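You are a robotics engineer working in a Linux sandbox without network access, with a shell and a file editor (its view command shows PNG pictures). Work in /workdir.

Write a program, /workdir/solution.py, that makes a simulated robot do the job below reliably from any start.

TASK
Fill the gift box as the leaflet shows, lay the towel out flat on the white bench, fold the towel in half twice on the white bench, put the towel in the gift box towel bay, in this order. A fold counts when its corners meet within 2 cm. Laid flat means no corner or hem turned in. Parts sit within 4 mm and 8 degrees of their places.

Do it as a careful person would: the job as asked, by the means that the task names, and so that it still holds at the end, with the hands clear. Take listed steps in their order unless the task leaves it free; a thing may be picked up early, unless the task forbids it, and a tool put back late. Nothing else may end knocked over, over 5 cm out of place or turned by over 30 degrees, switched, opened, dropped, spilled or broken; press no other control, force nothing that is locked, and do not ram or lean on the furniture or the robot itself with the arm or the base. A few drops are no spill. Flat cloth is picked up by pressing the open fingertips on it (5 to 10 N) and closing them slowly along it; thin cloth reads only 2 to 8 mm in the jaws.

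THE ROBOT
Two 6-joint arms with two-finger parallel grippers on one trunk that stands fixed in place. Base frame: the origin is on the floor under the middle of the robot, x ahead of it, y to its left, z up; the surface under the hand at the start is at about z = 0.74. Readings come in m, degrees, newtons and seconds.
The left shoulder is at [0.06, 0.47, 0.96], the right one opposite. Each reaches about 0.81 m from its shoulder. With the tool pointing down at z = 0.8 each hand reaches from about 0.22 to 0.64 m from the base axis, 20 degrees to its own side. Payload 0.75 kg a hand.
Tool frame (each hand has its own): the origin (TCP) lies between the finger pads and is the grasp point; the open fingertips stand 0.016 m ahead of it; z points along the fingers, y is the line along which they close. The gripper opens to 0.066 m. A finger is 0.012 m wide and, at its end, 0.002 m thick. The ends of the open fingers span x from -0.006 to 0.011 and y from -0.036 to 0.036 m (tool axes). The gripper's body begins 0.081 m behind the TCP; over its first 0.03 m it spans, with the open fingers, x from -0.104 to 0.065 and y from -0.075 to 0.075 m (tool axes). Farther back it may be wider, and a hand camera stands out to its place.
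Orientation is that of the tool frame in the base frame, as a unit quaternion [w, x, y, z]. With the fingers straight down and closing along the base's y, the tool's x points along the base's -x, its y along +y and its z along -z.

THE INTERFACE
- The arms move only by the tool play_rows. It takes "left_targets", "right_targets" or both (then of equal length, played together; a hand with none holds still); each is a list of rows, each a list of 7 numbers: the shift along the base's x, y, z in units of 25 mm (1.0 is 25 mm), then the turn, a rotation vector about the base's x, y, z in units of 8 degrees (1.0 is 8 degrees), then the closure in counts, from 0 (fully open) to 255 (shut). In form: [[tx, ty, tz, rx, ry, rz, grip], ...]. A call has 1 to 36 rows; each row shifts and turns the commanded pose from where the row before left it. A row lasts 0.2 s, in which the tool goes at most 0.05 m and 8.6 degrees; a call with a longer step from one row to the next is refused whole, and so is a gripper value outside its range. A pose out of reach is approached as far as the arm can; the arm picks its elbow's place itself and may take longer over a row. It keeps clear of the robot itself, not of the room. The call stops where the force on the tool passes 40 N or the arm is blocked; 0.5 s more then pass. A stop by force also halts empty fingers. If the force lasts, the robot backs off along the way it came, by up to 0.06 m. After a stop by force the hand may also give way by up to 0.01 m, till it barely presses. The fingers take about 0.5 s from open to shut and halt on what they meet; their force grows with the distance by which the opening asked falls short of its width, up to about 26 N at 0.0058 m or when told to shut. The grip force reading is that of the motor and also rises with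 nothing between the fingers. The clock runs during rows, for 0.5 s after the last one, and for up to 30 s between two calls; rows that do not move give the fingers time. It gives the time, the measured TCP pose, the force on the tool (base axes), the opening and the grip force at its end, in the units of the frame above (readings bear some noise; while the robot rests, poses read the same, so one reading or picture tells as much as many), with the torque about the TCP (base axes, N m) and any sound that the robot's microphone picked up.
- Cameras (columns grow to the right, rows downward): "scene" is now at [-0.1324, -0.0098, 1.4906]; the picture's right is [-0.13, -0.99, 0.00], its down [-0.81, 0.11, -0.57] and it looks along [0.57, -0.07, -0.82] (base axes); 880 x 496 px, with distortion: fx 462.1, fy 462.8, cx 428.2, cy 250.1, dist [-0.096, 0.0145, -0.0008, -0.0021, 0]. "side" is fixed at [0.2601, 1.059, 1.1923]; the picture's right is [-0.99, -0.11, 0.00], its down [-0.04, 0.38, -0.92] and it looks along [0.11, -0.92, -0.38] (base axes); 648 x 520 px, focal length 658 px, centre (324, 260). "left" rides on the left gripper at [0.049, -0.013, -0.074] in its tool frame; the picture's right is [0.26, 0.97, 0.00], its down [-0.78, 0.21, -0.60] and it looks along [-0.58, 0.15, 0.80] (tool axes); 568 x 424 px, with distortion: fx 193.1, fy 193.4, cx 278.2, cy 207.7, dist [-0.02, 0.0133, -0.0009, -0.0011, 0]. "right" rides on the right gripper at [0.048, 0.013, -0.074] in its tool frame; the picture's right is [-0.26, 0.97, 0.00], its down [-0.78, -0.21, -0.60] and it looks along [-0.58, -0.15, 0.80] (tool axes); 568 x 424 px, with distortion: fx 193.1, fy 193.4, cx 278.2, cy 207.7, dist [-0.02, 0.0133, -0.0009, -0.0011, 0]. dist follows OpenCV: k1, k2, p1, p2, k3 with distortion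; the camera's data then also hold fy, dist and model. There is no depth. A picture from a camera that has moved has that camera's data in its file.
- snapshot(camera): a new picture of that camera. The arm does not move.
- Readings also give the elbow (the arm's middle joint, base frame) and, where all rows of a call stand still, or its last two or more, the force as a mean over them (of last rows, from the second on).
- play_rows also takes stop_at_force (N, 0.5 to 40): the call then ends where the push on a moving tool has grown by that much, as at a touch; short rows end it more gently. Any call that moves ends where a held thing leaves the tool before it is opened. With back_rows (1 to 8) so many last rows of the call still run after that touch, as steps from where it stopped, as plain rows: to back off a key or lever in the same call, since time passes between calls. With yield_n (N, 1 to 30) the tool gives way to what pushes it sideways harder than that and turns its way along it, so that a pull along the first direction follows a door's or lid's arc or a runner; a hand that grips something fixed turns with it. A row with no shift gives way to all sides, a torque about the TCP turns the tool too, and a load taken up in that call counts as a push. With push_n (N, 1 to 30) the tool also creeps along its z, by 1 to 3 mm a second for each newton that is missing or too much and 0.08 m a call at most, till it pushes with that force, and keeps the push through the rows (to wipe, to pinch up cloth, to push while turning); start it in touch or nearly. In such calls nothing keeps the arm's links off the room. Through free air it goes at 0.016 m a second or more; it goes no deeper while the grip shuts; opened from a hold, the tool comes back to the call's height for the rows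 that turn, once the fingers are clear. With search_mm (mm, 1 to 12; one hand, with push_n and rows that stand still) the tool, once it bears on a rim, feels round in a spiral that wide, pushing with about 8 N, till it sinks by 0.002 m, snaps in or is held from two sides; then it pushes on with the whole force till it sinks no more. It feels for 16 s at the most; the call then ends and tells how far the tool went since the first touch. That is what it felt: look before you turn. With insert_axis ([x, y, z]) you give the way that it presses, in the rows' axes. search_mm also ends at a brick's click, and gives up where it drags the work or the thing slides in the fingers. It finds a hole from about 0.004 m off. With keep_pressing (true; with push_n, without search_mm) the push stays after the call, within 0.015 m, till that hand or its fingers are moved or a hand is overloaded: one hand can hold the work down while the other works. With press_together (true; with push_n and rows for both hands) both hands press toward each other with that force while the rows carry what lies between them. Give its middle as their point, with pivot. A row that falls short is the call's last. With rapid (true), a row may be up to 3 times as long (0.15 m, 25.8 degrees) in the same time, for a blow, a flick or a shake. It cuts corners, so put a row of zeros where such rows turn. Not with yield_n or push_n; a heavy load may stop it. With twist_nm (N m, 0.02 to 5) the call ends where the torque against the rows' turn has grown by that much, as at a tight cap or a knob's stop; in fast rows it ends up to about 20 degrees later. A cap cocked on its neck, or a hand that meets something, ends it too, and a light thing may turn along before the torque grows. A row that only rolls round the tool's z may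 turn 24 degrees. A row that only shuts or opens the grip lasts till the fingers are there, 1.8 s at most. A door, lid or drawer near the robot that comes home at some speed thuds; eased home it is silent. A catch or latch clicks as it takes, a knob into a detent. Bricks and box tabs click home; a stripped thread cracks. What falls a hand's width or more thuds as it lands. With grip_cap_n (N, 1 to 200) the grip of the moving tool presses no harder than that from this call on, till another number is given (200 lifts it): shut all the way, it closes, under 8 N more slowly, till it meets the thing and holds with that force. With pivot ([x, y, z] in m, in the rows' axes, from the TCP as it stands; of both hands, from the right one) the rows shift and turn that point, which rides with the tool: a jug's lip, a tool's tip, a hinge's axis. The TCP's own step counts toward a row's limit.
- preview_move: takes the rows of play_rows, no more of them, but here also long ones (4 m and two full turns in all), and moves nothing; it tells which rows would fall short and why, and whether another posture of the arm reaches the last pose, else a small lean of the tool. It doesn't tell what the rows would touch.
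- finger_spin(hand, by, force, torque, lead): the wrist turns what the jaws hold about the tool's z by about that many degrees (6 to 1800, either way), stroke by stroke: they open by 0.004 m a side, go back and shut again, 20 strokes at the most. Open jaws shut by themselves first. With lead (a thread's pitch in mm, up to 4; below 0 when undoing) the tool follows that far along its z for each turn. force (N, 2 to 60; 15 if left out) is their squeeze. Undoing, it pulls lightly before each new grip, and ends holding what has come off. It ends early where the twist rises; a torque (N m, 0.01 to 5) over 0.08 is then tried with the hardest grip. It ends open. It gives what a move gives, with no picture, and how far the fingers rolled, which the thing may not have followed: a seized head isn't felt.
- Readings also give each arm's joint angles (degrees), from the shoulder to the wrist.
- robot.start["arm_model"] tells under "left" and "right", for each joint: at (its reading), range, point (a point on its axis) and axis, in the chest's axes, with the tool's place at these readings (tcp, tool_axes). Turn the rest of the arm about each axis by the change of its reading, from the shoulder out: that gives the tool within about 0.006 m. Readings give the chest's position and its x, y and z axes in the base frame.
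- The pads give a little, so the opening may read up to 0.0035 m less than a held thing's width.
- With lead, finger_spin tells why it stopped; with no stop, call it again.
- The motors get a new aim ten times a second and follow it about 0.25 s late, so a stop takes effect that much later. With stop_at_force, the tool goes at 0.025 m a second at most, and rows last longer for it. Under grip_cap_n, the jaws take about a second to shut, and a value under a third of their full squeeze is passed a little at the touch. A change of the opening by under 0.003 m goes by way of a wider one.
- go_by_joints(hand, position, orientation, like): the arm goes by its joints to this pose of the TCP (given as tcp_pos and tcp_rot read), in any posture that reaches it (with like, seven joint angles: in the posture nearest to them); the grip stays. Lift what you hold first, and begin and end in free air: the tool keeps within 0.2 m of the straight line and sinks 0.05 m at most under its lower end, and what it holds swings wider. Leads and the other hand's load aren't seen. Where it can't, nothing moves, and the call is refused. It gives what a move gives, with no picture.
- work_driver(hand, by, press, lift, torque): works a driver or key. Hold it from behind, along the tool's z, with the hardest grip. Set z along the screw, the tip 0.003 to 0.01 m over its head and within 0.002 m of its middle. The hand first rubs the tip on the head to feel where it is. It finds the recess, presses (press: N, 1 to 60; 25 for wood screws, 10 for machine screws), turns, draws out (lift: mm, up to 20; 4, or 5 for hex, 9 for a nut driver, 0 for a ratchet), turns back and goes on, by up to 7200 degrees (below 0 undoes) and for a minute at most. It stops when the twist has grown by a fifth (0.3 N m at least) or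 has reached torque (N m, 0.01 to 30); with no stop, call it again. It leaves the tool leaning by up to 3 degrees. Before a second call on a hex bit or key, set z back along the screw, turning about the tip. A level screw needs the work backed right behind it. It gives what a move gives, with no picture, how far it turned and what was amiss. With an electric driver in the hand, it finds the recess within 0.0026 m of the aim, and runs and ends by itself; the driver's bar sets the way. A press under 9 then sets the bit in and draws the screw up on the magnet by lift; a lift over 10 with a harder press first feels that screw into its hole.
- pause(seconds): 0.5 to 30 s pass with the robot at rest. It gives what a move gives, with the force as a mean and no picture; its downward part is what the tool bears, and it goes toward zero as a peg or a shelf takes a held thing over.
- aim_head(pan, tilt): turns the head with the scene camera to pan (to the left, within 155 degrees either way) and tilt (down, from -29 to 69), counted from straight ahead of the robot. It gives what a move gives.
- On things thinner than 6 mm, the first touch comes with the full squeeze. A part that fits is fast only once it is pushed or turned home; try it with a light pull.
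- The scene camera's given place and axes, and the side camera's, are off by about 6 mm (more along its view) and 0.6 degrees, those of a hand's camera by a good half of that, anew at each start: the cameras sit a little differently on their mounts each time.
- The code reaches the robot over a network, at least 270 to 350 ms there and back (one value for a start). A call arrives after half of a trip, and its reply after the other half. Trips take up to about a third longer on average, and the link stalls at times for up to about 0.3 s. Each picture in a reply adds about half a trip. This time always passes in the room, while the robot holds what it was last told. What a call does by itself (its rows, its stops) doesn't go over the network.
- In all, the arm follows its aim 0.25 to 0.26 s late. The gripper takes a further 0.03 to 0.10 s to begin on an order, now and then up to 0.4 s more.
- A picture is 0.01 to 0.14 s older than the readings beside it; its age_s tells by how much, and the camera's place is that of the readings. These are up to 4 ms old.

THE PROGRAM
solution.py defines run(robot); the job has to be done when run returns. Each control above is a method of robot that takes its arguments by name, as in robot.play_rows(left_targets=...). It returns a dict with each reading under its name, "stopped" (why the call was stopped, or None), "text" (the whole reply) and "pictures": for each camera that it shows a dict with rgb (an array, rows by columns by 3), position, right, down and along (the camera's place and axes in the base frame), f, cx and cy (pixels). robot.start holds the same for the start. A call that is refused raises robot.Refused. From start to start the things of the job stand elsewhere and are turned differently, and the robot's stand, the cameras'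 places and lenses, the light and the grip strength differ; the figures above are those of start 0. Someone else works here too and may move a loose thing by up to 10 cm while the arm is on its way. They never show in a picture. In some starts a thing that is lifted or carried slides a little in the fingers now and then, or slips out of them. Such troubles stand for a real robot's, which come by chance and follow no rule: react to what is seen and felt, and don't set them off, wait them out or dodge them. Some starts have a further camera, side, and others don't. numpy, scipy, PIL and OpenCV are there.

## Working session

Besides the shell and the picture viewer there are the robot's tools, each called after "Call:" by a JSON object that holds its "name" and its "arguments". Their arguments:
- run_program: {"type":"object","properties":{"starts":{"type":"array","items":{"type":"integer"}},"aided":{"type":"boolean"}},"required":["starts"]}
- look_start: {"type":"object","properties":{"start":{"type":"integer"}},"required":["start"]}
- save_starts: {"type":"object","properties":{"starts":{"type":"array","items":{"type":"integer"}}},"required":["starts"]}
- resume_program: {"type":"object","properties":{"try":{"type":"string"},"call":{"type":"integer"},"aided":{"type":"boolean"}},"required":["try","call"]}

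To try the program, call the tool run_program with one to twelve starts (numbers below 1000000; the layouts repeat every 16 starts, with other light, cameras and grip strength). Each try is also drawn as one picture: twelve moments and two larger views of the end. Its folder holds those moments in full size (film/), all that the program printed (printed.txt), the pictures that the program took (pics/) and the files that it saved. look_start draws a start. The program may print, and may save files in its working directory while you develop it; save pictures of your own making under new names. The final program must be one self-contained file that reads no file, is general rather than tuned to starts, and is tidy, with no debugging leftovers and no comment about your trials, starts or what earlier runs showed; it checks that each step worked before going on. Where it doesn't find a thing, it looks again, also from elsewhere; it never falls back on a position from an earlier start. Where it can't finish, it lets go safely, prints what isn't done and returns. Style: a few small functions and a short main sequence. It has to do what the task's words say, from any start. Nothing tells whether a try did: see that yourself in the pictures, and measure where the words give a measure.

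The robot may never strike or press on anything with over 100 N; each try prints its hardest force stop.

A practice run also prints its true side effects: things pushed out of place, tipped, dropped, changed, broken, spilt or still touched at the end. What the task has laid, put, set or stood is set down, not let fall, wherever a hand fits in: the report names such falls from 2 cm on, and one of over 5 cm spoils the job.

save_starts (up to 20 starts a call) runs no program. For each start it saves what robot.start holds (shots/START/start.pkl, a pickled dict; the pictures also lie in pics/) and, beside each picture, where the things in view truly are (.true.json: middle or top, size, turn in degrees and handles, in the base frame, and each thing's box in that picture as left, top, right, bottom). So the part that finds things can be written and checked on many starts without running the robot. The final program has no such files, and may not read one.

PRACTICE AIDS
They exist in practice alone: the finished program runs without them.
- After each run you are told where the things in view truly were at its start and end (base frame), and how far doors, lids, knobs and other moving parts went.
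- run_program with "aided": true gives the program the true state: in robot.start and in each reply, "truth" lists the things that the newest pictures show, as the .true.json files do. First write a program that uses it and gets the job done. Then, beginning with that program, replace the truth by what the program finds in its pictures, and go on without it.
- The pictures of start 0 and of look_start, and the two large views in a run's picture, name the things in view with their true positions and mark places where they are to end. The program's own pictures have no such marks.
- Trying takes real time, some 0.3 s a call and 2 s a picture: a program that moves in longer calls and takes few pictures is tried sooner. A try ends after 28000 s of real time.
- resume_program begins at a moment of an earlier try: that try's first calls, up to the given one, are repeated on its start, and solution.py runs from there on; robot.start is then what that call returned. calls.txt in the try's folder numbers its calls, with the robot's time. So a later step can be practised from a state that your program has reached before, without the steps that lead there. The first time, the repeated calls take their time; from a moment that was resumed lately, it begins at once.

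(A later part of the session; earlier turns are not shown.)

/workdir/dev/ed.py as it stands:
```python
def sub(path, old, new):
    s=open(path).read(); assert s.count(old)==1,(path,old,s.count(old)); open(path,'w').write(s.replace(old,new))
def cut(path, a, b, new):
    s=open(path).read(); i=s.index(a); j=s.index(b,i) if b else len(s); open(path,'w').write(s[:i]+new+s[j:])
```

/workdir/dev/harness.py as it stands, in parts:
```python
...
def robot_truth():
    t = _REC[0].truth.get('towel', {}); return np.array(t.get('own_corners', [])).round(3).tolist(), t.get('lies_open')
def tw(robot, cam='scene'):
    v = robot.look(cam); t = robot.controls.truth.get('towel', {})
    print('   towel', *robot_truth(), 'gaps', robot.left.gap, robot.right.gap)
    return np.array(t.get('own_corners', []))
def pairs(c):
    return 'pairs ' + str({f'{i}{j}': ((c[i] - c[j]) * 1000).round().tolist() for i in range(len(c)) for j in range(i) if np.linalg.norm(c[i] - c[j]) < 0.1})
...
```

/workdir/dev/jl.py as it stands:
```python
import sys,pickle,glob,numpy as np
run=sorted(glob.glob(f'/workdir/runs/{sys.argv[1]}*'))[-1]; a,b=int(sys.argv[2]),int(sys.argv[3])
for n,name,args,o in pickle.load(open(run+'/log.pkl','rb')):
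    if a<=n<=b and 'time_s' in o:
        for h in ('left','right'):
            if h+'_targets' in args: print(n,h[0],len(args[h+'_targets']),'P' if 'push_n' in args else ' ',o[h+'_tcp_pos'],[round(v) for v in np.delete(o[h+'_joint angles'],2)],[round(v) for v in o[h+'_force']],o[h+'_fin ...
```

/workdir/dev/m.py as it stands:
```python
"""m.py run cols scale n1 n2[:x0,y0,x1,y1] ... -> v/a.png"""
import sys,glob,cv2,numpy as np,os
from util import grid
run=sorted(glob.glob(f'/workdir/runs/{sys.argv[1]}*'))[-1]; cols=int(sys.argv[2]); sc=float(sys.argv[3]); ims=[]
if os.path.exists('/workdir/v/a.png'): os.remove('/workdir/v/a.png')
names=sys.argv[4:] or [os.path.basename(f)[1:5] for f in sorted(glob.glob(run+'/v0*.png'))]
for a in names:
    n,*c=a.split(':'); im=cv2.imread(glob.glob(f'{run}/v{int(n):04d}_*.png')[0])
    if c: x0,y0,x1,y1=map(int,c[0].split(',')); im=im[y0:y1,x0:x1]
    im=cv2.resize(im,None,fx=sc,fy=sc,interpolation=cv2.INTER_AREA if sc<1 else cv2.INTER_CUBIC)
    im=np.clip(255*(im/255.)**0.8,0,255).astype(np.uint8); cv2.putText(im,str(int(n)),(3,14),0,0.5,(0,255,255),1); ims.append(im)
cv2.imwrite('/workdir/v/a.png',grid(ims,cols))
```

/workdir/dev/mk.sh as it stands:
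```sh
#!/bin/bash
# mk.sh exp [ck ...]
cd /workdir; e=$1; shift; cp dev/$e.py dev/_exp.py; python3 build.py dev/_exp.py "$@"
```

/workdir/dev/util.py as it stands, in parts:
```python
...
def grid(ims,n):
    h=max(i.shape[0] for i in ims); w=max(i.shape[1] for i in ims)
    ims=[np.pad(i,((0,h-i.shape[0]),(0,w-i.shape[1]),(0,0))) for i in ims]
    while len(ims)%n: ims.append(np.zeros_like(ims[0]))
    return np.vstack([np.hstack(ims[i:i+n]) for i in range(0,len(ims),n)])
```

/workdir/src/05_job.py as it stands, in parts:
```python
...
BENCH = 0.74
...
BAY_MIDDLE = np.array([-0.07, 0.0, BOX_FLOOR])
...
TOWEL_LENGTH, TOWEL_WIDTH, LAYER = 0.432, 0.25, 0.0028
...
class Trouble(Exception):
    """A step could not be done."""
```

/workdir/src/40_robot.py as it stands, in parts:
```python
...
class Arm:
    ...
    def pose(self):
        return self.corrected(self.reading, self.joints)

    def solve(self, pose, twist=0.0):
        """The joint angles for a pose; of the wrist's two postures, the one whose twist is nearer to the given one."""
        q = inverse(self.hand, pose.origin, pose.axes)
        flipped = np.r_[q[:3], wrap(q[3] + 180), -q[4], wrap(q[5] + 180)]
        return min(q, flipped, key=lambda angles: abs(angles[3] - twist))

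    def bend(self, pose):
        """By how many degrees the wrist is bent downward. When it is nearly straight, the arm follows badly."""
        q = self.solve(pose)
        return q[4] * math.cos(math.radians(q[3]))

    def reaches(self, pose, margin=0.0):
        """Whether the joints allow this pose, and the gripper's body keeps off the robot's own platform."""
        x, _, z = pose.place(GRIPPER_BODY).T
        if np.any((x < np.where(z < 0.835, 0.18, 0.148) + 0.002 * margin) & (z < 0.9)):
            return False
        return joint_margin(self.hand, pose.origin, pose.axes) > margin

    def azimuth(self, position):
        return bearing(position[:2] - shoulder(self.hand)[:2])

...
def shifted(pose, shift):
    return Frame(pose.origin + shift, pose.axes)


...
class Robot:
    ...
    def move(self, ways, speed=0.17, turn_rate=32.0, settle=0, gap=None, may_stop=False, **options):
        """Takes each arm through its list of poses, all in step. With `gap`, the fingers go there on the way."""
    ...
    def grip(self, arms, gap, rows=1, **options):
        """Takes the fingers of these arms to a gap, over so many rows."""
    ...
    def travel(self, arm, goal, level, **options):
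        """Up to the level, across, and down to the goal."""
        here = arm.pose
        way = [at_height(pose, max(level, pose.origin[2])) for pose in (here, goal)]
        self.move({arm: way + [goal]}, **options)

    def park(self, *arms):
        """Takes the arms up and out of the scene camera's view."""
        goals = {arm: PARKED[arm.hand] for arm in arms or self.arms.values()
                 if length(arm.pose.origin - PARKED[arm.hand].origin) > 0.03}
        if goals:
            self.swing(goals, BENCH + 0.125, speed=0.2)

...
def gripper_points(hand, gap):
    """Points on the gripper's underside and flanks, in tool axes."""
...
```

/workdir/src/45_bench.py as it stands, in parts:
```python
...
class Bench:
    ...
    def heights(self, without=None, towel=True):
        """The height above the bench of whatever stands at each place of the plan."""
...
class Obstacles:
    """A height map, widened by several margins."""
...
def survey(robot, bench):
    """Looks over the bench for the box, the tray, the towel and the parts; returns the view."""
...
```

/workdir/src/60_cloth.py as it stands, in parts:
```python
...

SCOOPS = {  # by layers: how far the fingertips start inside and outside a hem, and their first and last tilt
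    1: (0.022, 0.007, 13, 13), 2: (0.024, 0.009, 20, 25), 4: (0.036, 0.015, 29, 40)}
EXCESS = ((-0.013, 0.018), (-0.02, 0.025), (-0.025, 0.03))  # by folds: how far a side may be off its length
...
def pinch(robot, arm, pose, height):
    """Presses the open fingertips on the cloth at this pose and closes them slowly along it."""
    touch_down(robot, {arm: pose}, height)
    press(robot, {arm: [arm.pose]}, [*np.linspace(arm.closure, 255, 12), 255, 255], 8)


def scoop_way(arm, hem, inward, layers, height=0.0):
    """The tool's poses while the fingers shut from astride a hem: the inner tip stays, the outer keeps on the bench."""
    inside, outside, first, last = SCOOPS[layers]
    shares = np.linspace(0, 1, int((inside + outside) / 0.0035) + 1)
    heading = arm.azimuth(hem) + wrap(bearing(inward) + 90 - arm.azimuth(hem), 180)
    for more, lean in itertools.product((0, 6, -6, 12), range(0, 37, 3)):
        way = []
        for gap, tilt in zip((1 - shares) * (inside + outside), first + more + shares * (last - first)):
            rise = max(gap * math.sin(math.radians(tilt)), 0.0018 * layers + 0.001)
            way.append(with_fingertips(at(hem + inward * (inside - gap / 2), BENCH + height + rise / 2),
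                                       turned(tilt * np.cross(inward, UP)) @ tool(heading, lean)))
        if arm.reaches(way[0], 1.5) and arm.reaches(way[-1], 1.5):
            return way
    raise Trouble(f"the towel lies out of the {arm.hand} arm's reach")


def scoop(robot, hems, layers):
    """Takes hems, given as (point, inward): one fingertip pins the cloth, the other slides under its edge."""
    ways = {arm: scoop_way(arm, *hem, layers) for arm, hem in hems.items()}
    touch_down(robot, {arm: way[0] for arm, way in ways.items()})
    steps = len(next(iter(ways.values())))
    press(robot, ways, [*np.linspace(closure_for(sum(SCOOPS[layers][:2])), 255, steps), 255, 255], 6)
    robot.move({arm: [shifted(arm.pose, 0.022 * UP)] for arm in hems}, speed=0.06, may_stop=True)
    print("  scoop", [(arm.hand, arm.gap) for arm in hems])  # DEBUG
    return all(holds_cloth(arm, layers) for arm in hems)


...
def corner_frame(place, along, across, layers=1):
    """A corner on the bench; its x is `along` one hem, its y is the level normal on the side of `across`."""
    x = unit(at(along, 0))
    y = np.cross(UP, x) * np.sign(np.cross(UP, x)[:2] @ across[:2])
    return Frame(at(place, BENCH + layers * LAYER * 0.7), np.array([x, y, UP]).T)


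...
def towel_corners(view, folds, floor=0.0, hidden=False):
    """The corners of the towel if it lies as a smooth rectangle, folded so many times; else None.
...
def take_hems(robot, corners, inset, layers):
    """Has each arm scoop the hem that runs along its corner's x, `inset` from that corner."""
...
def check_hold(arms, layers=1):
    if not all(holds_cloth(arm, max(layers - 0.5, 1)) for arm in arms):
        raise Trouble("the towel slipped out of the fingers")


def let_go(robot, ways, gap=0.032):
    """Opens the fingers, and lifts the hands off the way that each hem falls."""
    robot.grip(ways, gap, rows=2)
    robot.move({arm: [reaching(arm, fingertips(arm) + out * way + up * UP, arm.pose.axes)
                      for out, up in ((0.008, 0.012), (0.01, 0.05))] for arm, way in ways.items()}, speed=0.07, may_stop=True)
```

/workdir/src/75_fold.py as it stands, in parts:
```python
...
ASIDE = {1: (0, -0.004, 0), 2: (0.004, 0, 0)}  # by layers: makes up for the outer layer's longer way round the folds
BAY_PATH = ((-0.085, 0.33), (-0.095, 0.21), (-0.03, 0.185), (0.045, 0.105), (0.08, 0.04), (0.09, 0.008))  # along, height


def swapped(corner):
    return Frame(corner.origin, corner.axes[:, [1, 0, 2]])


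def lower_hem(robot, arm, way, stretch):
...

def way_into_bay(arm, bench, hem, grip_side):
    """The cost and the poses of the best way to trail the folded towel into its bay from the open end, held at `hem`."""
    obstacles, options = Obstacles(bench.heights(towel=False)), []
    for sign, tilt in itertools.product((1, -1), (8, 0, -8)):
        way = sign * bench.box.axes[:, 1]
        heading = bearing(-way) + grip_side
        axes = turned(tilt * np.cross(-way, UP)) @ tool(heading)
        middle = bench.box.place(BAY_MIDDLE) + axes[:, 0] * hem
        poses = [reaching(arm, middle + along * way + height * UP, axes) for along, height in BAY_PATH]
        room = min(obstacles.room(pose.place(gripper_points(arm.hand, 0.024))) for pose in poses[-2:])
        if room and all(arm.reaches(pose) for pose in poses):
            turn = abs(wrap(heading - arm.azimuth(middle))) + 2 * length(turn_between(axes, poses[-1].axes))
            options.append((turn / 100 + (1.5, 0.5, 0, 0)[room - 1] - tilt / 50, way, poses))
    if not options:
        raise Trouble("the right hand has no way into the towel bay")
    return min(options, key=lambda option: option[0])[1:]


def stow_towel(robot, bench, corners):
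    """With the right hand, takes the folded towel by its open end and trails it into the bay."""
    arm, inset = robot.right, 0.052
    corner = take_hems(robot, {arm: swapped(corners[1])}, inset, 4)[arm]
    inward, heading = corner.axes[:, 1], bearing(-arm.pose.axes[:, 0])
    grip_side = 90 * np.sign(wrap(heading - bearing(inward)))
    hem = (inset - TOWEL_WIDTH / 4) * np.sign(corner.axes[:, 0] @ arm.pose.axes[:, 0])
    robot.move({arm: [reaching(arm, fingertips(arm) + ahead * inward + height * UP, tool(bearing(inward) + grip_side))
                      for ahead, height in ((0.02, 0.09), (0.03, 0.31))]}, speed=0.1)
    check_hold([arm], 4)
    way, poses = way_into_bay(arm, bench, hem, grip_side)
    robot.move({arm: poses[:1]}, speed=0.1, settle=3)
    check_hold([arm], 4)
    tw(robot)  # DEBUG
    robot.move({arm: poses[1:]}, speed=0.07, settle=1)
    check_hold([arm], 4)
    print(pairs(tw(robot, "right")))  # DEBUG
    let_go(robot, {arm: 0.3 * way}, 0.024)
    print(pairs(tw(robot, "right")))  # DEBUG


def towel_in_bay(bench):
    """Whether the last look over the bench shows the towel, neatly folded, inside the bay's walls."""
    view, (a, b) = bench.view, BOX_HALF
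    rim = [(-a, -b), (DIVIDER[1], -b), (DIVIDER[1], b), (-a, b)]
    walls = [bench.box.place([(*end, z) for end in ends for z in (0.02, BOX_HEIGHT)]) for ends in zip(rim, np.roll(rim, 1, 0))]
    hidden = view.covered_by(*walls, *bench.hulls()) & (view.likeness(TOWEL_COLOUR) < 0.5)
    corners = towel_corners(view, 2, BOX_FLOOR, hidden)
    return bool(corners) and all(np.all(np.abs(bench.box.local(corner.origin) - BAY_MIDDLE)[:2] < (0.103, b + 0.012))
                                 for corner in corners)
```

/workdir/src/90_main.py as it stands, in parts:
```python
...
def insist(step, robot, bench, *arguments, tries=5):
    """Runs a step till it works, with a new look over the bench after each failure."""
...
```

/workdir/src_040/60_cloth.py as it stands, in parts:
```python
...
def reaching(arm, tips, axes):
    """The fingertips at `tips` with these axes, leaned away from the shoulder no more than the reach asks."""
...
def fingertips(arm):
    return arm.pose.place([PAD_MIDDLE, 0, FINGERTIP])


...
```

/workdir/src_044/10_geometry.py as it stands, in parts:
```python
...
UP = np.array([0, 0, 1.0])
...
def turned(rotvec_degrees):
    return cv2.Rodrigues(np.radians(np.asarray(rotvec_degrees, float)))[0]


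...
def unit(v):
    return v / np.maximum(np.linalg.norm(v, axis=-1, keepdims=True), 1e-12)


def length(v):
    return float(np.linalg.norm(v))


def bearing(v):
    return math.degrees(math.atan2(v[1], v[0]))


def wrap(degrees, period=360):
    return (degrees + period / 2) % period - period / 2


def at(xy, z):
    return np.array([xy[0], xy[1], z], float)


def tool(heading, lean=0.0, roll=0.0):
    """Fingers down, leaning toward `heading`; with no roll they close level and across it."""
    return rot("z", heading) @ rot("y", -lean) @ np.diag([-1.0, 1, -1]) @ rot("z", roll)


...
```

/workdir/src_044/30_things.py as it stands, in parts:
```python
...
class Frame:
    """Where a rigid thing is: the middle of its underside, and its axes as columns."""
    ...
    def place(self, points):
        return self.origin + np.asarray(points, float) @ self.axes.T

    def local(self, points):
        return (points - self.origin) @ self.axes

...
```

```bash
cd /workdir; PYTHONPATH=dev python3 - <<'E'
from ed import *
F='src/75_fold.py'
cut(F,'BAY_PATH =','\n\n\ndef swapped','''BAY_PATH = (  # along the bay, height, share of the tool's last tilt
    (-0.085, 0.32, 0), (-0.095, 0.2, 0), (-0.035, 0.175, 0.3), (0.035, 0.1, 0.7), (0.07, 0.045, 1), (0.08, 0.018, 1))''')
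cut(F,'def way_into_bay','def towel_in_bay','''def way_into_bay(arm, bench, hem, grip_side):
    """The direction and the poses of the best way to trail the folded towel into its bay, held `hem` off its middle."""
    obstacles, options = Obstacles(bench.heights(towel=False)), []
    for sign, tilt in itertools.product((1, -1), TILTS):
        way = sign * bench.box.axes[:, 1]
        upright = tool(bearing(-way) + grip_side)
        middle = bench.box.place(BAY_MIDDLE) + upright[:, 0] * hem
        poses = [reaching(arm, middle + along * way + height * UP, turned(share * tilt * np.cross(-way, UP)) @ upright)
                 for along, height, share in BAY_PATH]
        room = min(obstacles.room(pose.place(gripper_points(arm.hand, 0.024))) for pose in poses[-2:])
        if room and all(arm.reaches(pose) and arm.bend(pose) > 8 for pose in poses):
            askew = length(poses[-1].axes[:, 2] - unit(-UP - 0.7 * way))
            options.append((2 * askew + (1.5, 0.5, 0, 0)[room - 1] + abs(arm.solve(poses[-1])[5]) / 400, way, poses))
    if not options:
        raise Trouble("the right hand has no way into the towel bay")
    print("  ways", [(round(o[0], 2), o[1][:2].round(1).tolist(), o[2][-1].axes[:, 2].round(2).tolist()) for o in sorted(options, key=lambda o: o[0])[:3]])  # DEBUG
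    return min(options, key=lambda option: option[0])[1:]


def stow_towel(robot, bench, corners):
    """With the right hand, takes the folded towel by its open end and trails it into the bay."""
    arm, inset = robot.right, STOW_INSET
    corner = take_hems(robot, {arm: swapped(corners[1])}, inset + 0.008, 4)[arm]
    inward, heading = corner.axes[:, 1], bearing(-arm.pose.axes[:, 0])
    grip_side = 90 * np.sign(wrap(heading - bearing(inward)))
    hem = (inset - TOWEL_WIDTH / 4) * np.sign(corner.axes[:, 0] @ arm.pose.axes[:, 0])
    print("RES", arm.gap, ((tw(robot, "right") - fingertips(arm)) @ arm.pose.axes * 1000).round().tolist())  # DEBUG
    robot.move({arm: [reaching(arm, fingertips(arm) + ahead * inward + height * UP, tool(bearing(inward) + grip_side))
                      for ahead, height in ((0.02, 0.09), (0.03, 0.31))]}, speed=0.1)
    check_hold([arm], 4)
    way, poses = way_into_bay(arm, bench, hem, grip_side)
    robot.move({arm: poses[:1]}, speed=0.1, settle=3)
    check_hold([arm], 4)
    print("RES", arm.gap, ((tw(robot) - fingertips(arm)) @ arm.pose.axes * 1000).round().tolist())  # DEBUG
    robot.move({arm: poses[1:]}, speed=0.07, settle=1)
    check_hold([arm], 4)
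    print("RES", (bench.box.local(tw(robot, "right")) * 1000).round().tolist())  # DEBUG
    robot.grip([arm], 0.024, rows=2)
    robot.move({arm: [reaching(arm, fingertips(arm) + out * way + up * UP, arm.pose.axes)
                      for out, up in ((0.025, 0.025), (0.045, 0.045), (0.05, 0.09))]}, speed=0.05, may_stop=True)
    print("RES", (bench.box.local(tw(robot, "right")) * 1000).round().tolist())  # DEBUG


''')
sub(F,'BAY_PATH = (','TILTS, STOW_INSET = (36, 27, 18, 9, 0, -9), 0.055\nBAY_PATH = (')
sub('src/60_cloth.py',"4: (0.036, 0.015, 29, 40)","4: (0.046, 0.014, 26, 45)")
E
cat > dev/e_s.py <<'E'
QUIET = True
def spread(c): return round(1000 * max(length((a - b)[:2]) for a in c for b in c), 1), round(1000 * max(length(a - b) for a in c for b in c), 1)
def experiment(robot, bench, extra):
    survey(robot, bench); corners = towel_corners(bench.view, 2); print('RES before', spread(np.array(robot_truth()[0])))
    stow_towel(robot, bench, corners)
    survey(robot, bench); c = np.array(robot_truth()[0]); print('RES', towel_in_bay(bench), spread(c), (bench.box.local(c) * 1000).round().tolist())
    if TRAY: insist(return_tray, robot, bench); robot.park()
TRAY = True
E
dev/mk.sh e_s runs/044_start18/ck_done3_375.pkl; cat > dev/res.sh <<'E'
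cd /workdir/dev; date; r=$(ls ../runs | tail -1); grep "RES\|touch\|corner right\|scoop\|Trouble\|^   \[\|ways\|tray\|Error\|corners" ../runs/$r/printed.txt | cut -c1-230 | tr '\n' '~' | sed 's/~   \[/ [/g' | tr '~' '\n'
E
```

```text
runs/044_start18/ck_done3_375.pkl resume at call 375
```

Call:
{"name": "resume_program", "arguments": {"try": "044_start18", "call": 375, "aided": true}}

```text
start 18: the program ran to its end; ended at 770 s after 27 calls; force stops 0; side effects: none; picture: runs/052_start18/film.png
truly, at the start (base frame, m): gift box middle [0.437, -0.391, 0.758], turned -99.0 degrees; shampoo bottle middle [0.46, 0.12, 0.781], turned 76.0 degrees; body wash bottle middle [0.548, 0.013, 0.781], turned -71.0 degrees; lotion bottle middle [0.399, 0.131, 0.781], turned -75.0 degrees; bath oil bottle middle [0.292, 0.023, 0.781], turned -162.0 degrees; bath salt jar middle [0.417, 0.033, 0.766], turned -16.0 degrees; hand cream jar middle [0.475, -0.163, 0.763], turned 28.0 degrees; candle tin middle [0.277, -0.073, 0.761], turned -12.0 degrees; towel middle [0.41, 0.329, 0.773], its own corners [[0.281, 0.344, 0.744], [0.42, 0.4, 0.749], [0.536, 0.285, 0.747], [0.436, 0.396, 0.749]], 22% lying open; white bench top [0.54, -0.03, 0.74], turned -90.0 degrees; gift box towel bay top [0.448, -0.322, 0.744], turned -99.0 degrees; towel tray middle [0.49, 0.368, 0.751], turned -113.0 degrees
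truly, at the end (base frame, m): gift box middle [0.437, -0.391, 0.758], turned -99.0 degrees; shampoo bottle middle [0.509, -0.535, 0.785], turned -12.0 degrees; body wash bottle middle [0.449, -0.524, 0.785], turned -89.0 degrees; lotion bottle middle [0.387, -0.516, 0.785], turned -63.0 degrees; bath oil bottle middle [0.326, -0.506, 0.785], turned 119.0 degrees; bath salt jar middle [0.512, -0.466, 0.77], turned -145.0 degrees; hand cream jar middle [0.427, -0.453, 0.767], turned 60.0 degrees; candle tin middle [0.343, -0.44, 0.765], turned -31.0 degrees; towel middle [0.447, -0.335, 0.758], its own corners [[0.423, -0.236, 0.753], [0.565, -0.3, 0.747], [0.573, -0.296, 0.753], [0.565, -0.294, 0.763]], 27% lying open; white bench top [0.54, -0.03, 0.74], turned -90.0 degrees; gift box towel bay top [0.448, -0.322, 0.744], turned -99.0 degrees; grey lead middle [0.334, -0.855, 0.743]; grey plug middle [0.472, -0.809, 0.746], turned -90.0 degrees; grey plug middle [0.472, -0.901, 0.746], turned -90.0 degrees; towel tray middle [0.499, 0.376, 0.751], turned -111.0 degrees
```

```bash
bash /workdir/dev/res.sh
```

```text
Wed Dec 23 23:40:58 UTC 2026
   [376 scene]
  corners [[0.475, 0.25], [0.474, 0.028], [0.329, 0.036], [0.333, 0.247]] [1.0, 0.95, 1.0, 0.99] 0 [ 7. 20. -5. 18.] 0
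RES before (16.1, 26.5) [378 right]
  corner right [-2. -1.  0.] 0.93 corner 1 off [ 7. -3. -1.] (z [0.743 0.749 0.755 0.769])
  touch [(np.float64(3.2), np.float64(15.3))]
  scoop [('right', 0.0084)] [383 right]
RES 0.0084 [[-37.0, -23.0, -10.0], [-43.0, -14.0, -17.0], [-48.0, -8.0, -29.0], [-45.0, 11.0, -31.0]]
  ways [(np.float64(0.76), [1.0, -0.1], [-0.31, 0.05, -0.95]), (np.float64(0.95), [1.0, -0.1], [-0.45, 0.13, -0.88]), (np.float64(0.95), [1.0, -0.1], [-0.45, 0.07, -0.89])] [386 scene]
RES 0.007 [[-61.0, -7.0, 162.0], [-36.0, -25.0, -8.0], [-43.0, -16.0, -21.0], [-37.0, 9.0, -23.0]] [388 right]
RES [[-149.0, -37.0, 13.0], [-110.0, 105.0, 18.0], [-117.0, 107.0, 34.0], [-113.0, 80.0, 48.0]] [391 right]
RES [[-149.0, -35.0, 13.0], [-107.0, 115.0, 7.0], [-112.0, 122.0, 13.0], [-113.0, 114.0, 23.0]] [393 scene]
  corners [[0.354, -0.264], [0.571, -0.291], [0.558, -0.411], [0.343, -0.397]] [1.0, 0.99, 0.94, 0.99] 77 [ 2. -4. -0.  8.] 0
RES False (161.6, 161.6) [[-149.0, -35.0, 13.0], [-107.0, 115.0, 7.0], [-112.0, 122.0, 13.0], [-113.0, 114.0, 23.0]] [395 left]
  tray (array([0.   , 0.005, 0.   ]), 6.000000000000001)
  tray gap 0.0028 [402 scene]
```

```bash
cd /workdir/dev; python3 - <<'E'
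import cv2,glob,numpy as np
from util import grid
def g(r,n,c=(90,0,450,300)):
    im=cv2.imread(glob.glob(f'/workdir/runs/{r}_start18/v{n:04d}_*.png')[0])[c[1]:c[3],c[0]:c[2]]
    im=cv2.resize(im,(540,450),interpolation=cv2.INTER_CUBIC); im=np.clip(255*(im/255.)**0.6,0,255).astype(np.uint8); cv2.putText(im,f'{r}:{n}',(3,14),0,0.5,(0,255,255),1); return im
ims=[g('052',378),g('052',383),g('052',388),g('051',384),g('049',385),g('050',388)]
cv2.imwrite('/workdir/v/a.png',grid(ims,3))
E
python3 jl.py 052 378 386 | cut -c1-150
```

```text
379 r 5   [0.4234, 0.0381, 0.7719] [50, 55, 62, 21, 43, 39] [2, 1, 3] 0.0605  
380 r 4 P [0.423, 0.0379, 0.7674] [50, 56, 61, 21, 44, 40] [-14, -20, 15] 0.0613  
381 r 20 P [0.4296, 0.0764, 0.7583] [49, 59, 66, 61, 28, 3] [-2, -5, 10] 0.009  
382 r 3   [0.4247, 0.0717, 0.7631] [49, 57, 67, 58, 29, 6] [10, 9, -6] 0.0084  
384 r 17   [0.4121, 0.0993, 1.0545] [58, 40, 41, 1, 57, 60] [0, -1, -7] 0.007  
385 r 25   [0.3619, -0.2979, 1.1081] [28, -1, 82, 2, 100, -55] [9, 6, 6] 0.007  
```

View /workdir/v/a.png

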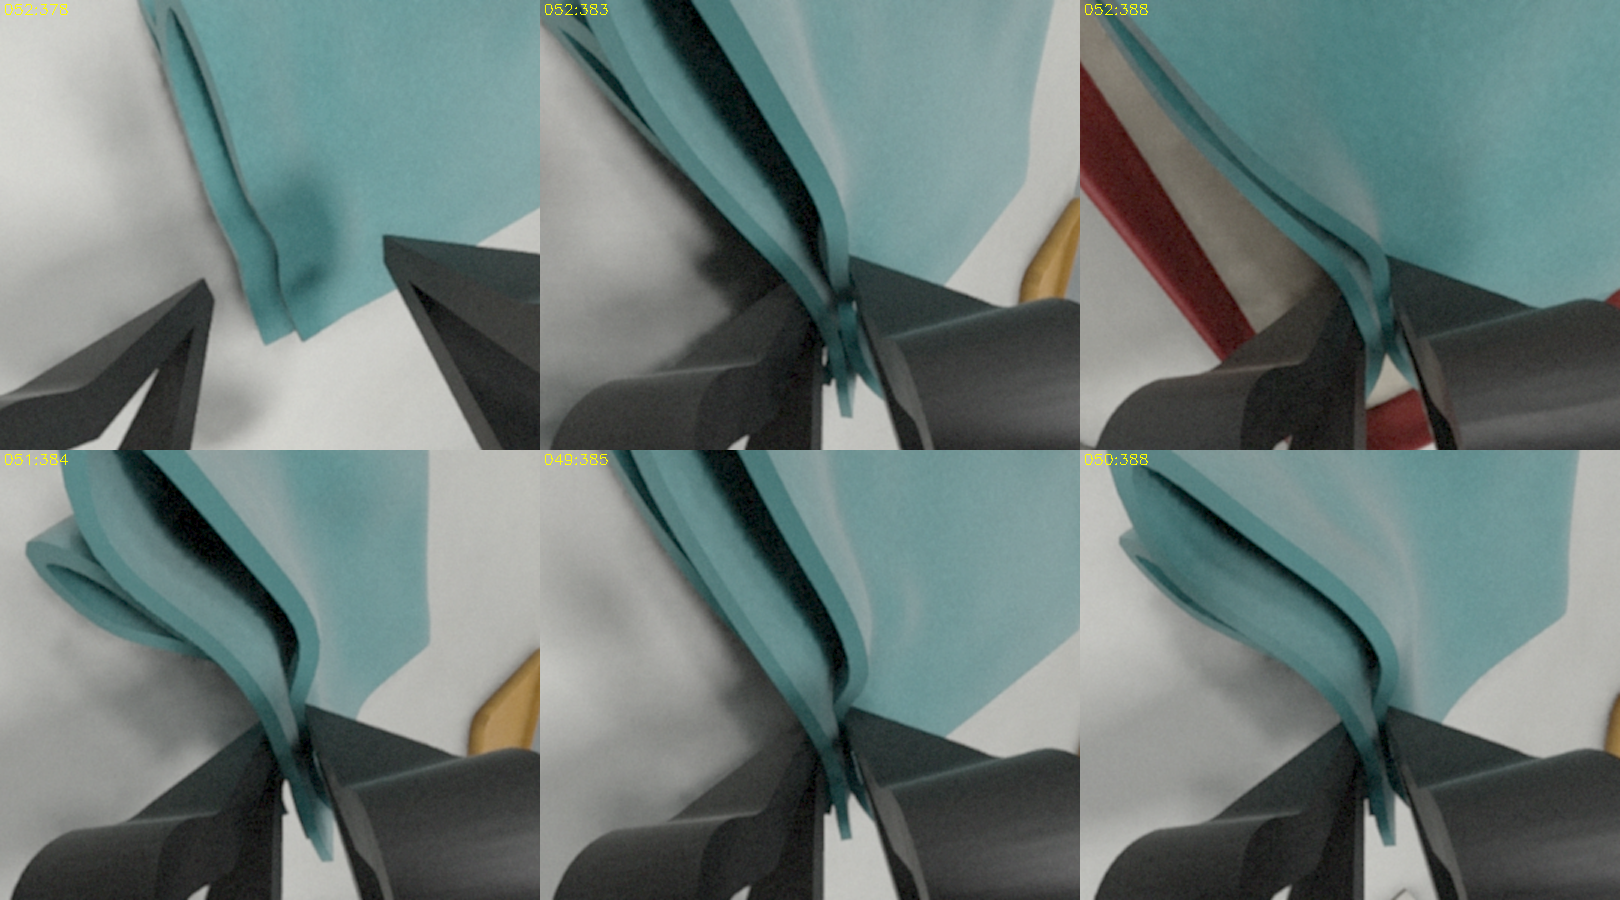

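```bash
cd /workdir; cat > dev/e_s2.py <<'E'
QUIET = True
def experiment(robot, bench, extra):
    survey(robot, bench); corners = towel_corners(bench.view, 2)
    arm, corner = robot.right, swapped(corners[1])
    for gap, depth, force in ((0.06, 0.052, 8), (0.045, 0.045, 8)):
        inward = corner.axes[:, 1]; spot = corner.place([0.06, depth, 0]); heading = arm.azimuth(spot) + wrap(bearing(inward) + 90 - arm.azimuth(spot), 180)
        pose = reaching(arm, at(spot, BENCH + 0.02), tool(heading)); print('RES z', pose.axes[:, 2])
        robot.travel(arm, shifted(pose, 0.04 * UP), BENCH + 0.14, settle=1, gap=gap)
        pinch(robot, arm, pose, 0.016)
        c = tw(robot, 'right'); print('RES', arm.gap, ((c - fingertips(arm)) * 1000).round().tolist())
        p = arm.pose; z0 = fingertips(arm)[2]
        robot.move({arm: [reaching(arm, at(fingertips(arm) + 0.03 * inward, BENCH + z), p.axes) for z in (0.1, 0.22)]}, speed=0.08, may_stop=True)
        c = tw(robot, 'right'); print('RES', arm.gap, ((c - fingertips(arm)) * 1000).round().tolist())
        robot.move({arm: [shifted(p, 0.06 * UP + 0.01 * inward), shifted(p, (BENCH + 0.01 - z0) * UP - 0.015 * inward)]}, speed=0.06, may_stop=True)
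        let_go(robot, {arm: 0 * inward}, 0.05); c = tw(robot, 'right'); print('RES', pairs(c))
        corner = Frame(at(c.mean(0), BENCH), corner.axes)
E
dev/mk.sh e_s2 runs/044_start18/ck_done3_375.pkl
```

```text
runs/044_start18/ck_done3_375.pkl resume at call 375
```

Call:
{"name": "resume_program", "arguments": {"try": "044_start18", "call": 375, "aided": true}}

```text
start 18: the program ran to its end; ended at 754 s after 26 calls; force stops 0; side effects: gift tray was pushed out of place; picture: runs/053_start18/film.png
truly, at the start (base frame, m): gift box middle [0.437, -0.391, 0.758], turned -99.0 degrees; shampoo bottle middle [0.46, 0.12, 0.781], turned 76.0 degrees; body wash bottle middle [0.548, 0.013, 0.781], turned -71.0 degrees; lotion bottle middle [0.399, 0.131, 0.781], turned -75.0 degrees; bath oil bottle middle [0.292, 0.023, 0.781], turned -162.0 degrees; bath salt jar middle [0.417, 0.033, 0.766], turned -16.0 degrees; hand cream jar middle [0.475, -0.163, 0.763], turned 28.0 degrees; candle tin middle [0.277, -0.073, 0.761], turned -12.0 degrees; towel middle [0.41, 0.329, 0.773], its own corners [[0.281, 0.344, 0.744], [0.42, 0.4, 0.749], [0.536, 0.285, 0.747], [0.436, 0.396, 0.749]], 22% lying open; white bench top [0.54, -0.03, 0.74], turned -90.0 degrees; gift box towel bay top [0.448, -0.322, 0.744], turned -99.0 degrees; towel tray middle [0.49, 0.368, 0.751], turned -113.0 degrees
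truly, at the end (base frame, m): gift box middle [0.437, -0.391, 0.758], turned -99.0 degrees; shampoo bottle middle [0.509, -0.535, 0.785], turned -12.0 degrees; body wash bottle middle [0.449, -0.524, 0.785], turned -89.0 degrees; lotion bottle middle [0.387, -0.516, 0.785], turned -63.0 degrees; bath oil bottle middle [0.326, -0.506, 0.785], turned 119.0 degrees; bath salt jar middle [0.512, -0.466, 0.77], turned -145.0 degrees; hand cream jar middle [0.427, -0.453, 0.767], turned 60.0 degrees; candle tin middle [0.343, -0.44, 0.765], turned -31.0 degrees; towel middle [0.402, 0.153, 0.761], its own corners [[0.477, 0.081, 0.746], [0.477, 0.078, 0.753], [0.338, 0.094, 0.743], [0.434, 0.119, 0.758]], 22% lying open; leaflet middle [0.75, -0.161, 0.873], turned -86.0 degrees
```

```bash
bash /workdir/dev/res.sh; cd /workdir/dev; r=$(ls ../runs | tail -1); python3 m.py $r 3 0.8 $(ls ../runs/$r/v0*right.png | sed 's/.*\/v0*\([0-9]*\)_.*/\1/')
```

```text
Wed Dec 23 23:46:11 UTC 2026
   [376 scene]
  corners [[0.475, 0.25], [0.474, 0.028], [0.329, 0.036], [0.333, 0.247]] [1.0, 0.95, 1.0, 0.99] 0 [ 7. 20. -5. 18.] 0
RES z [ 0.194  0.301 -0.934]
  touch [(np.float64(14.0), np.float64(8.4))]
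  touch [(np.float64(13.3), np.float64(10.6))] [382 right]
RES 0.0039 [[47.0, -23.0, -12.0], [47.0, -27.0, -6.0], [46.0, -34.0, 0.0], [39.0, -29.0, 5.0]] [384 right]
RES 0.0039 [[53.0, -56.0, -193.0], [53.0, -60.0, -186.0], [-30.0, -55.0, -171.0], [31.0, -21.0, -30.0]] [388 right]
RES pairs {'10': [0.0, -3.0, 6.0], '20': [-88.0, 9.0, 8.0], '21': [-88.0, 12.0, 2.0], '30': [-12.0, 19.0, 14.0], '31': [-12.0, 22.0, 8.0], '32': [76.0, 10.0, 6.0]}
RES z [ 0.199  0.354 -0.914]
  touch [(np.float64(18.4), np.float64(6.2))]
  touch [(np.float64(14.9), np.float64(7.6))]
  touch [(np.float64(14.1), np.float64(9.5))] [395 right]
RES 0.0104 [[76.0, -47.0, -11.0], [76.0, -50.0, -3.0], [-11.0, -36.0, -5.0], [66.0, -25.0, 5.0]] [397 right]
RES 0.0042 [[81.0, -70.0, -189.0], [81.0, -73.0, -182.0], [-34.0, -55.0, -173.0], [50.0, -12.0, -98.0]] [401 right]
RES pairs {'10': [0.0, -3.0, 7.0], '30': [-43.0, 38.0, 12.0], '31': [-43.0, 41.0, 5.0]}
```

View /workdir/v/a.png

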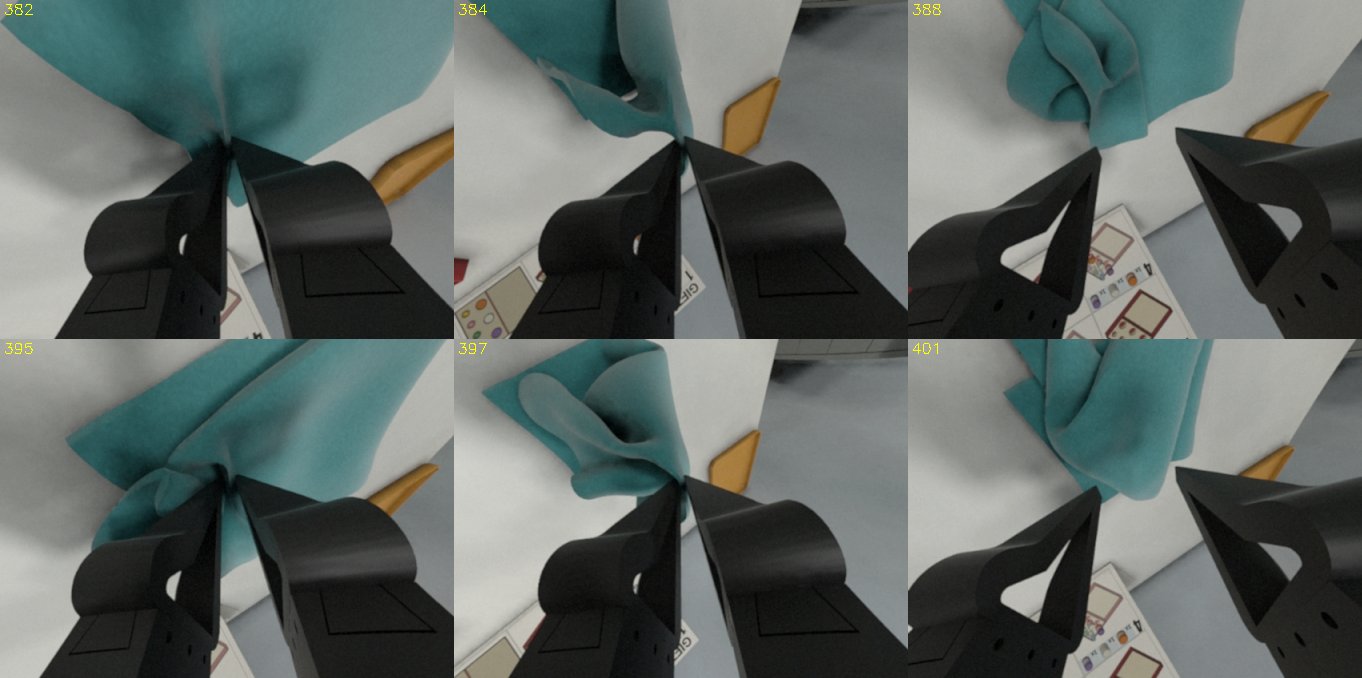

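```bash
cd /workdir; cat > dev/e_s3.py <<'E'
QUIET = True
def spread(c): return round(1000 * max(length((a - b)[:2]) for a in c for b in c), 1), round(1000 * max(length(a - b) for a in c for b in c), 1)
PATH = ((-0.055, 0.22, 0), (-0.068, 0.118, 0), (-0.03, 0.098, 0.3), (0.015, 0.058, 0.7), (0.035, 0.032, 1), (0.048, 0.018, 1))
def experiment(robot, bench, extra):
    SCOOPS[4] = (0.036, 0.014, 20, 40)
    survey(robot, bench); corners = towel_corners(bench.view, 2); print('RES before', spread(np.array(robot_truth()[0])))
    arm = robot.right
    corner = take_hems(robot, {arm: corners[3]}, 0.108, 4)[arm]
    inward, heading = corner.axes[:, 1], bearing(-arm.pose.axes[:, 0])
    grip_side = 90 * np.sign(wrap(heading - bearing(inward)))
    print("RES", arm.gap, fingertips(arm), ((tw(robot, "right") - fingertips(arm)) * 1000).round().tolist())
    robot.move({arm: [reaching(arm, fingertips(arm) + ahead * inward + height * UP, tool(bearing(inward) + grip_side)) for ahead, height in ((0.02, 0.06), (0.03, 0.21))]}, speed=0.08)
    print("RES", arm.gap, ((tw(robot) - fingertips(arm)) * 1000).round().tolist())
    obstacles, options = Obstacles(bench.heights(towel=False)), []
    for sign, tilt in itertools.product((1, -1), TILTS):
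        way = sign * bench.box.axes[:, 0]
        upright = tool(bearing(-way) + grip_side); middle = bench.box.place(BAY_MIDDLE)
        poses = [reaching(arm, middle + along * way + height * UP, turned(share * tilt * np.cross(-way, UP)) @ upright) for along, height, share in PATH]
        room = min(obstacles.room(pose.place(gripper_points(arm.hand, 0.024))) for pose in poses[-2:])
        if room and all(arm.reaches(pose) and arm.bend(pose) > 8 for pose in poses):
            askew = length(poses[-1].axes[:, 2] - unit(-UP - 0.7 * way))
            options.append((2 * askew + (1.5, 0.5, 0, 0)[room - 1] + abs(arm.solve(poses[-1])[5]) / 400, way, poses))
    print("  ways", [(round(o[0], 2), o[1][:2].round(1).tolist(), o[2][-1].axes[:, 2].round(2).tolist()) for o in sorted(options, key=lambda o: o[0])[:3]])
    _, way, poses = min(options, key=lambda o: o[0])
    robot.move({arm: poses[:1]}, speed=0.1, settle=3); tw(robot)
    robot.move({arm: poses[1:]}, speed=0.05, settle=1)
    print("RES", arm.gap, (bench.box.local(tw(robot, "right")) * 1000).round().tolist())
    robot.grip([arm], 0.024, rows=2)
    robot.move({arm: [reaching(arm, fingertips(arm) + out * way + up * UP, arm.pose.axes) for out, up in ((0.025, 0.025), (0.04, 0.045), (0.04, 0.09))]}, speed=0.05, may_stop=True)
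    survey(robot, bench); c = np.array(robot_truth()[0]); print('RES', towel_in_bay(bench), spread(c), (bench.box.local(c) * 1000).round().tolist())
E
dev/mk.sh e_s3 runs/044_start18/ck_done3_375.pkl
```

```text
runs/044_start18/ck_done3_375.pkl resume at call 375
```

Call:
{"name": "resume_program", "arguments": {"try": "044_start18", "call": 375, "aided": true}}

```text
start 18: the program ran to its end; ended at 741 s after 18 calls; force stops 0; side effects: gift tray was pushed out of place; picture: runs/054_start18/film.png
truly, at the start (base frame, m): gift box middle [0.437, -0.391, 0.758], turned -99.0 degrees; shampoo bottle middle [0.46, 0.12, 0.781], turned 76.0 degrees; body wash bottle middle [0.548, 0.013, 0.781], turned -71.0 degrees; lotion bottle middle [0.399, 0.131, 0.781], turned -75.0 degrees; bath oil bottle middle [0.292, 0.023, 0.781], turned -162.0 degrees; bath salt jar middle [0.417, 0.033, 0.766], turned -16.0 degrees; hand cream jar middle [0.475, -0.163, 0.763], turned 28.0 degrees; candle tin middle [0.277, -0.073, 0.761], turned -12.0 degrees; towel middle [0.41, 0.329, 0.773], its own corners [[0.281, 0.344, 0.744], [0.42, 0.4, 0.749], [0.536, 0.285, 0.747], [0.436, 0.396, 0.749]], 22% lying open; white bench top [0.54, -0.03, 0.74], turned -90.0 degrees; gift box towel bay top [0.448, -0.322, 0.744], turned -99.0 degrees; towel tray middle [0.49, 0.368, 0.751], turned -113.0 degrees
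truly, at the end (base frame, m): gift box middle [0.437, -0.391, 0.758], turned -99.0 degrees; shampoo bottle middle [0.509, -0.535, 0.785], turned -12.0 degrees; body wash bottle middle [0.449, -0.524, 0.785], turned -89.0 degrees; lotion bottle middle [0.387, -0.516, 0.785], turned -63.0 degrees; bath oil bottle middle [0.326, -0.506, 0.785], turned 119.0 degrees; bath salt jar middle [0.512, -0.465, 0.77], turned -145.0 degrees; hand cream jar middle [0.427, -0.453, 0.767], turned 59.0 degrees; candle tin middle [0.343, -0.44, 0.765], turned -31.0 degrees; towel middle [0.451, -0.306, 0.768], its own corners [[0.427, -0.299, 0.747], [0.438, -0.304, 0.75], [0.411, -0.322, 0.747], [0.342, -0.319, 0.752]], 18% lying open; white bench top [0.54, -0.03, 0.74], turned -90.0 degrees; grey lead middle [0.334, -0.855, 0.743]; grey plug middle [0.472, -0.809, 0.746], turned -90.0 degrees; grey plug middle [0.472, -0.901, 0.746], turned -90.0 degrees
```

```bash
bash /workdir/dev/res.sh; cd /workdir/dev; r=$(ls ../runs | tail -1); python3 m.py $r 3 0.9 $(ls ../runs/$r/v0*.png | tail -n +2 | sed 's/.*\/v0*\([0-9]*\)_right.*/\1/; s/.*\/v0*\([0-9]*\)_scene.*/\1:250,30,818,454/')
```

```text
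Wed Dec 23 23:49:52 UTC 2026
   [376 scene]
  corners [[0.475, 0.25], [0.474, 0.028], [0.329, 0.036], [0.333, 0.247]] [1.0, 0.95, 1.0, 0.99] 0 [ 7. 20. -5. 18.] 0
RES before (16.1, 26.5) [378 right]
  corner right [ 3. 19.  0.] 0.96 corner 3 off [-128.  227.  -21.] (z [0.743 0.749 0.755 0.769])
  touch [(np.float64(2.9), np.float64(10.7))]
  scoop [('right', 0.0087)] [383 right]
RES 0.0087 [0.376 0.167 0.754] [[83.0, -136.0, -11.0], [83.0, -139.0, -5.0], [80.0, -145.0, 1.0], [86.0, -129.0, 16.0]] [385 scene]
RES 0.0084 [[-26.0, -36.0, -164.0], [-27.0, -57.0, -145.0], [-25.0, -69.0, -136.0], [12.0, -70.0, -129.0]]
  ways [(np.float64(0.71), [0.1, 1.0], [-0.05, -0.31, -0.95]), (np.float64(0.93), [-0.1, -1.0], [0.14, 0.33, -0.93]), (np.float64(1.01), [0.1, 1.0], [-0.02, -0.15, -0.99])] [387 scene] [389 right]
RES 0.0084 [[-85.0, -23.0, 6.0], [-81.0, -11.0, 8.0], [-61.0, -36.0, 7.0], [-44.0, -103.0, 16.0]] [393 scene]
  corners [[0.339, -0.227], [0.552, -0.287], [0.496, -0.396], [0.327, -0.313]] [0.0, 0.96, 1.0, 0.32] 387 [  6.  -3. -28. -38.] 98
RES False (97.2, 97.2) [[-87.0, -22.0, 7.0], [-84.0, -10.0, 10.0], [-62.0, -34.0, 7.0], [-55.0, -103.0, 12.0]]
```

View /workdir/v/a.png

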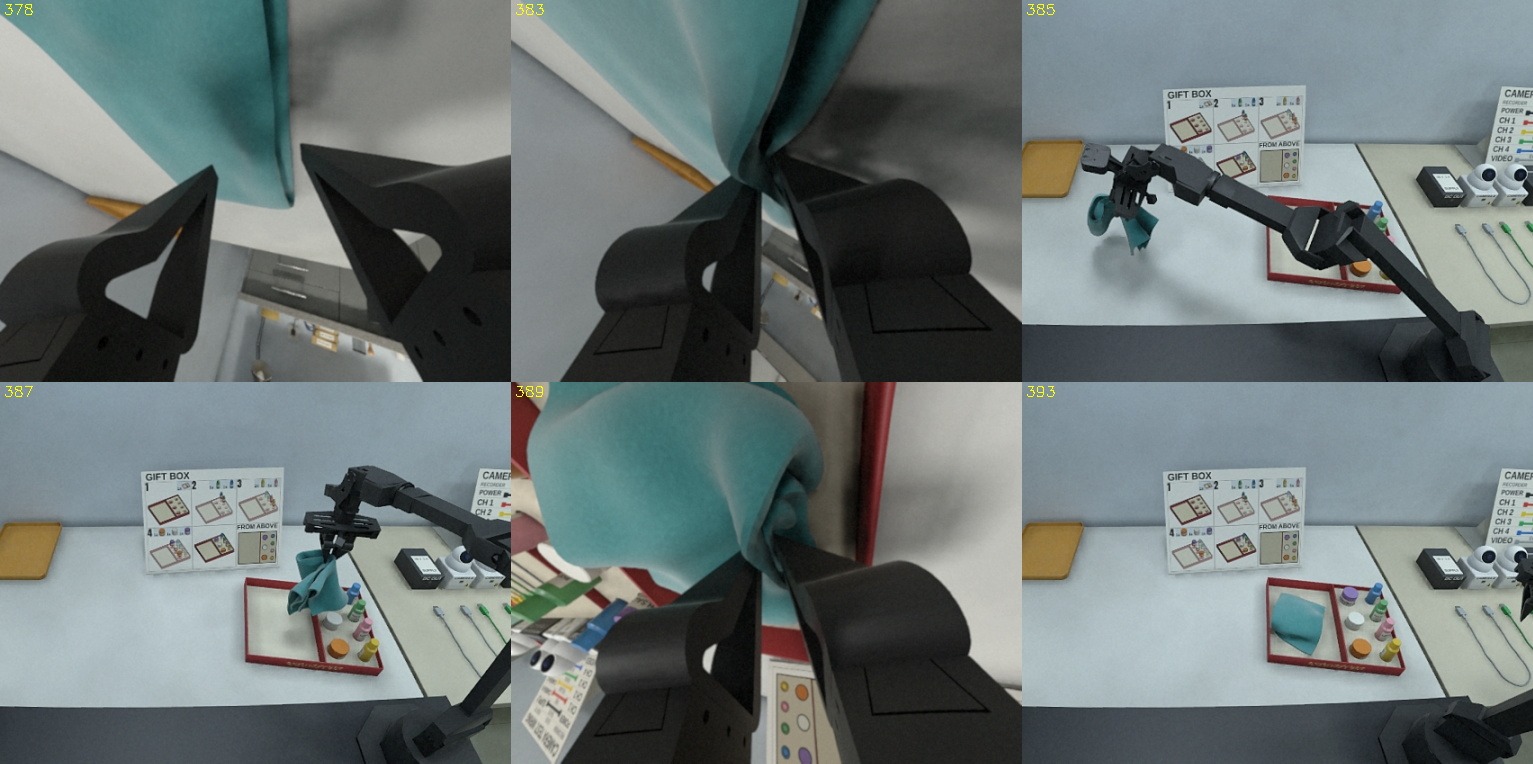

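```bash
cd /workdir; PYTHONPATH=dev python3 - <<'E'
from ed import *
C='src/60_cloth.py'
cut(C,'SCOOPS =','EXCESS','''SCOOPS = {  # by layers: how far the fingertips start inside and outside a hem, their least and most tilt, and the push
    1: (0.022, 0.007, 13, 13, 6), 2: (0.024, 0.009, 20, 25, 6), 4: (0.038, 0.012, 10, 48, 10)}
RISE = 0.0035  # a layer's thickness under a pressing fingertip
''')
sub(C,"inside, outside, first, last = SCOOPS[layers]\n    shares = np.linspace(0, 1, int((inside + outside) / 0.0035) + 1)",
"inside, outside, least, most, _ = SCOOPS[layers]\n    gaps = np.linspace(inside + outside, 0, int((inside + outside) / 0.0035) + 1)\n    tilts = np.clip(np.degrees(np.arcsin(layers * RISE / np.maximum(gaps, layers * RISE))), least, most)")
sub(C,"zip((1 - shares) * (inside + outside), first + more + shares * (last - first))","zip(gaps, tilts + more)")
sub(C,"255, steps), 255, 255], 6)","255, steps), 255, 255], SCOOPS[layers][-1])")
E
cat > dev/e_s4.py <<'E'
QUIET = True
def spread(c): return round(1000 * max(length((a - b)[:2]) for a in c for b in c), 1)
def experiment(robot, bench, extra):
    global RISE
    arm = robot.right; survey(robot, bench); corner = swapped(towel_corners(bench.view, 2)[1]); home = corner.origin.copy()
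    for sc, RISE in VARIANTS:
        SCOOPS[4] = sc
        corner = take_hems(robot, {arm: corner}, 0.063, 4)[arm]
        inward, heading = corner.axes[:, 1], bearing(-arm.pose.axes[:, 0]); side = 90 * np.sign(wrap(heading - bearing(inward)))
        p = arm.pose; z0 = fingertips(arm)[2]; t0 = fingertips(arm)
        robot.move({arm: [shifted(p, (BENCH + 0.07 - z0) * UP)]}, speed=0.06, may_stop=True)
        print("RES low ", sc, RISE, arm.gap, ((tw(robot, "right") - fingertips(arm)) @ arm.pose.axes * 1000).round().tolist())
        robot.move({arm: [reaching(arm, at(t0 + ahead * inward, BENCH + height), tool(bearing(inward) + side)) for ahead, height in ((0.02, 0.1), (0.04, 0.28))]}, speed=0.1, settle=2)
        c = tw(robot, "right"); print("RES hang", arm.gap, ((c - fingertips(arm)) @ arm.pose.axes * 1000).round().tolist())
        if spread(c) > 60 or np.ptp(c[:, 2]) > 0.06: return
        way, up = np.array([0, -1.0, 0]), tool(90 + side); middle = np.array([0.39, 0.09, BENCH])
        robot.move({arm: [reaching(arm, middle + along * way + height * UP, turned(share * 27 * np.cross(-way, UP)) @ up) for along, height, share in BAY_PATH[1:]]}, speed=0.07, settle=1)
        robot.grip([arm], 0.024, rows=2)
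        robot.move({arm: [reaching(arm, fingertips(arm) + out * way + up * UP, arm.pose.axes) for out, up in ((0.025, 0.025), (0.045, 0.045), (0.05, 0.09))]}, speed=0.05, may_stop=True)
        c = tw(robot, "right"); print("RES laid", spread(c), ((c - c[1]) * 1000).round()[:, :2].tolist(), c[:, 2])
        corner = corner_frame(c[np.argmin(c[:, 1])] + [0.006, 0, 0], np.array([-1.0, 0, 0]), np.array([0, 1.0, 0]), 4)
VARIANTS = [((0.038, 0.012, 10, 48, 10), 0.0035)] * 3
E
dev/mk.sh e_s4 runs/044_start18/ck_done3_375.pkl
```

```text
runs/044_start18/ck_done3_375.pkl resume at call 375
```

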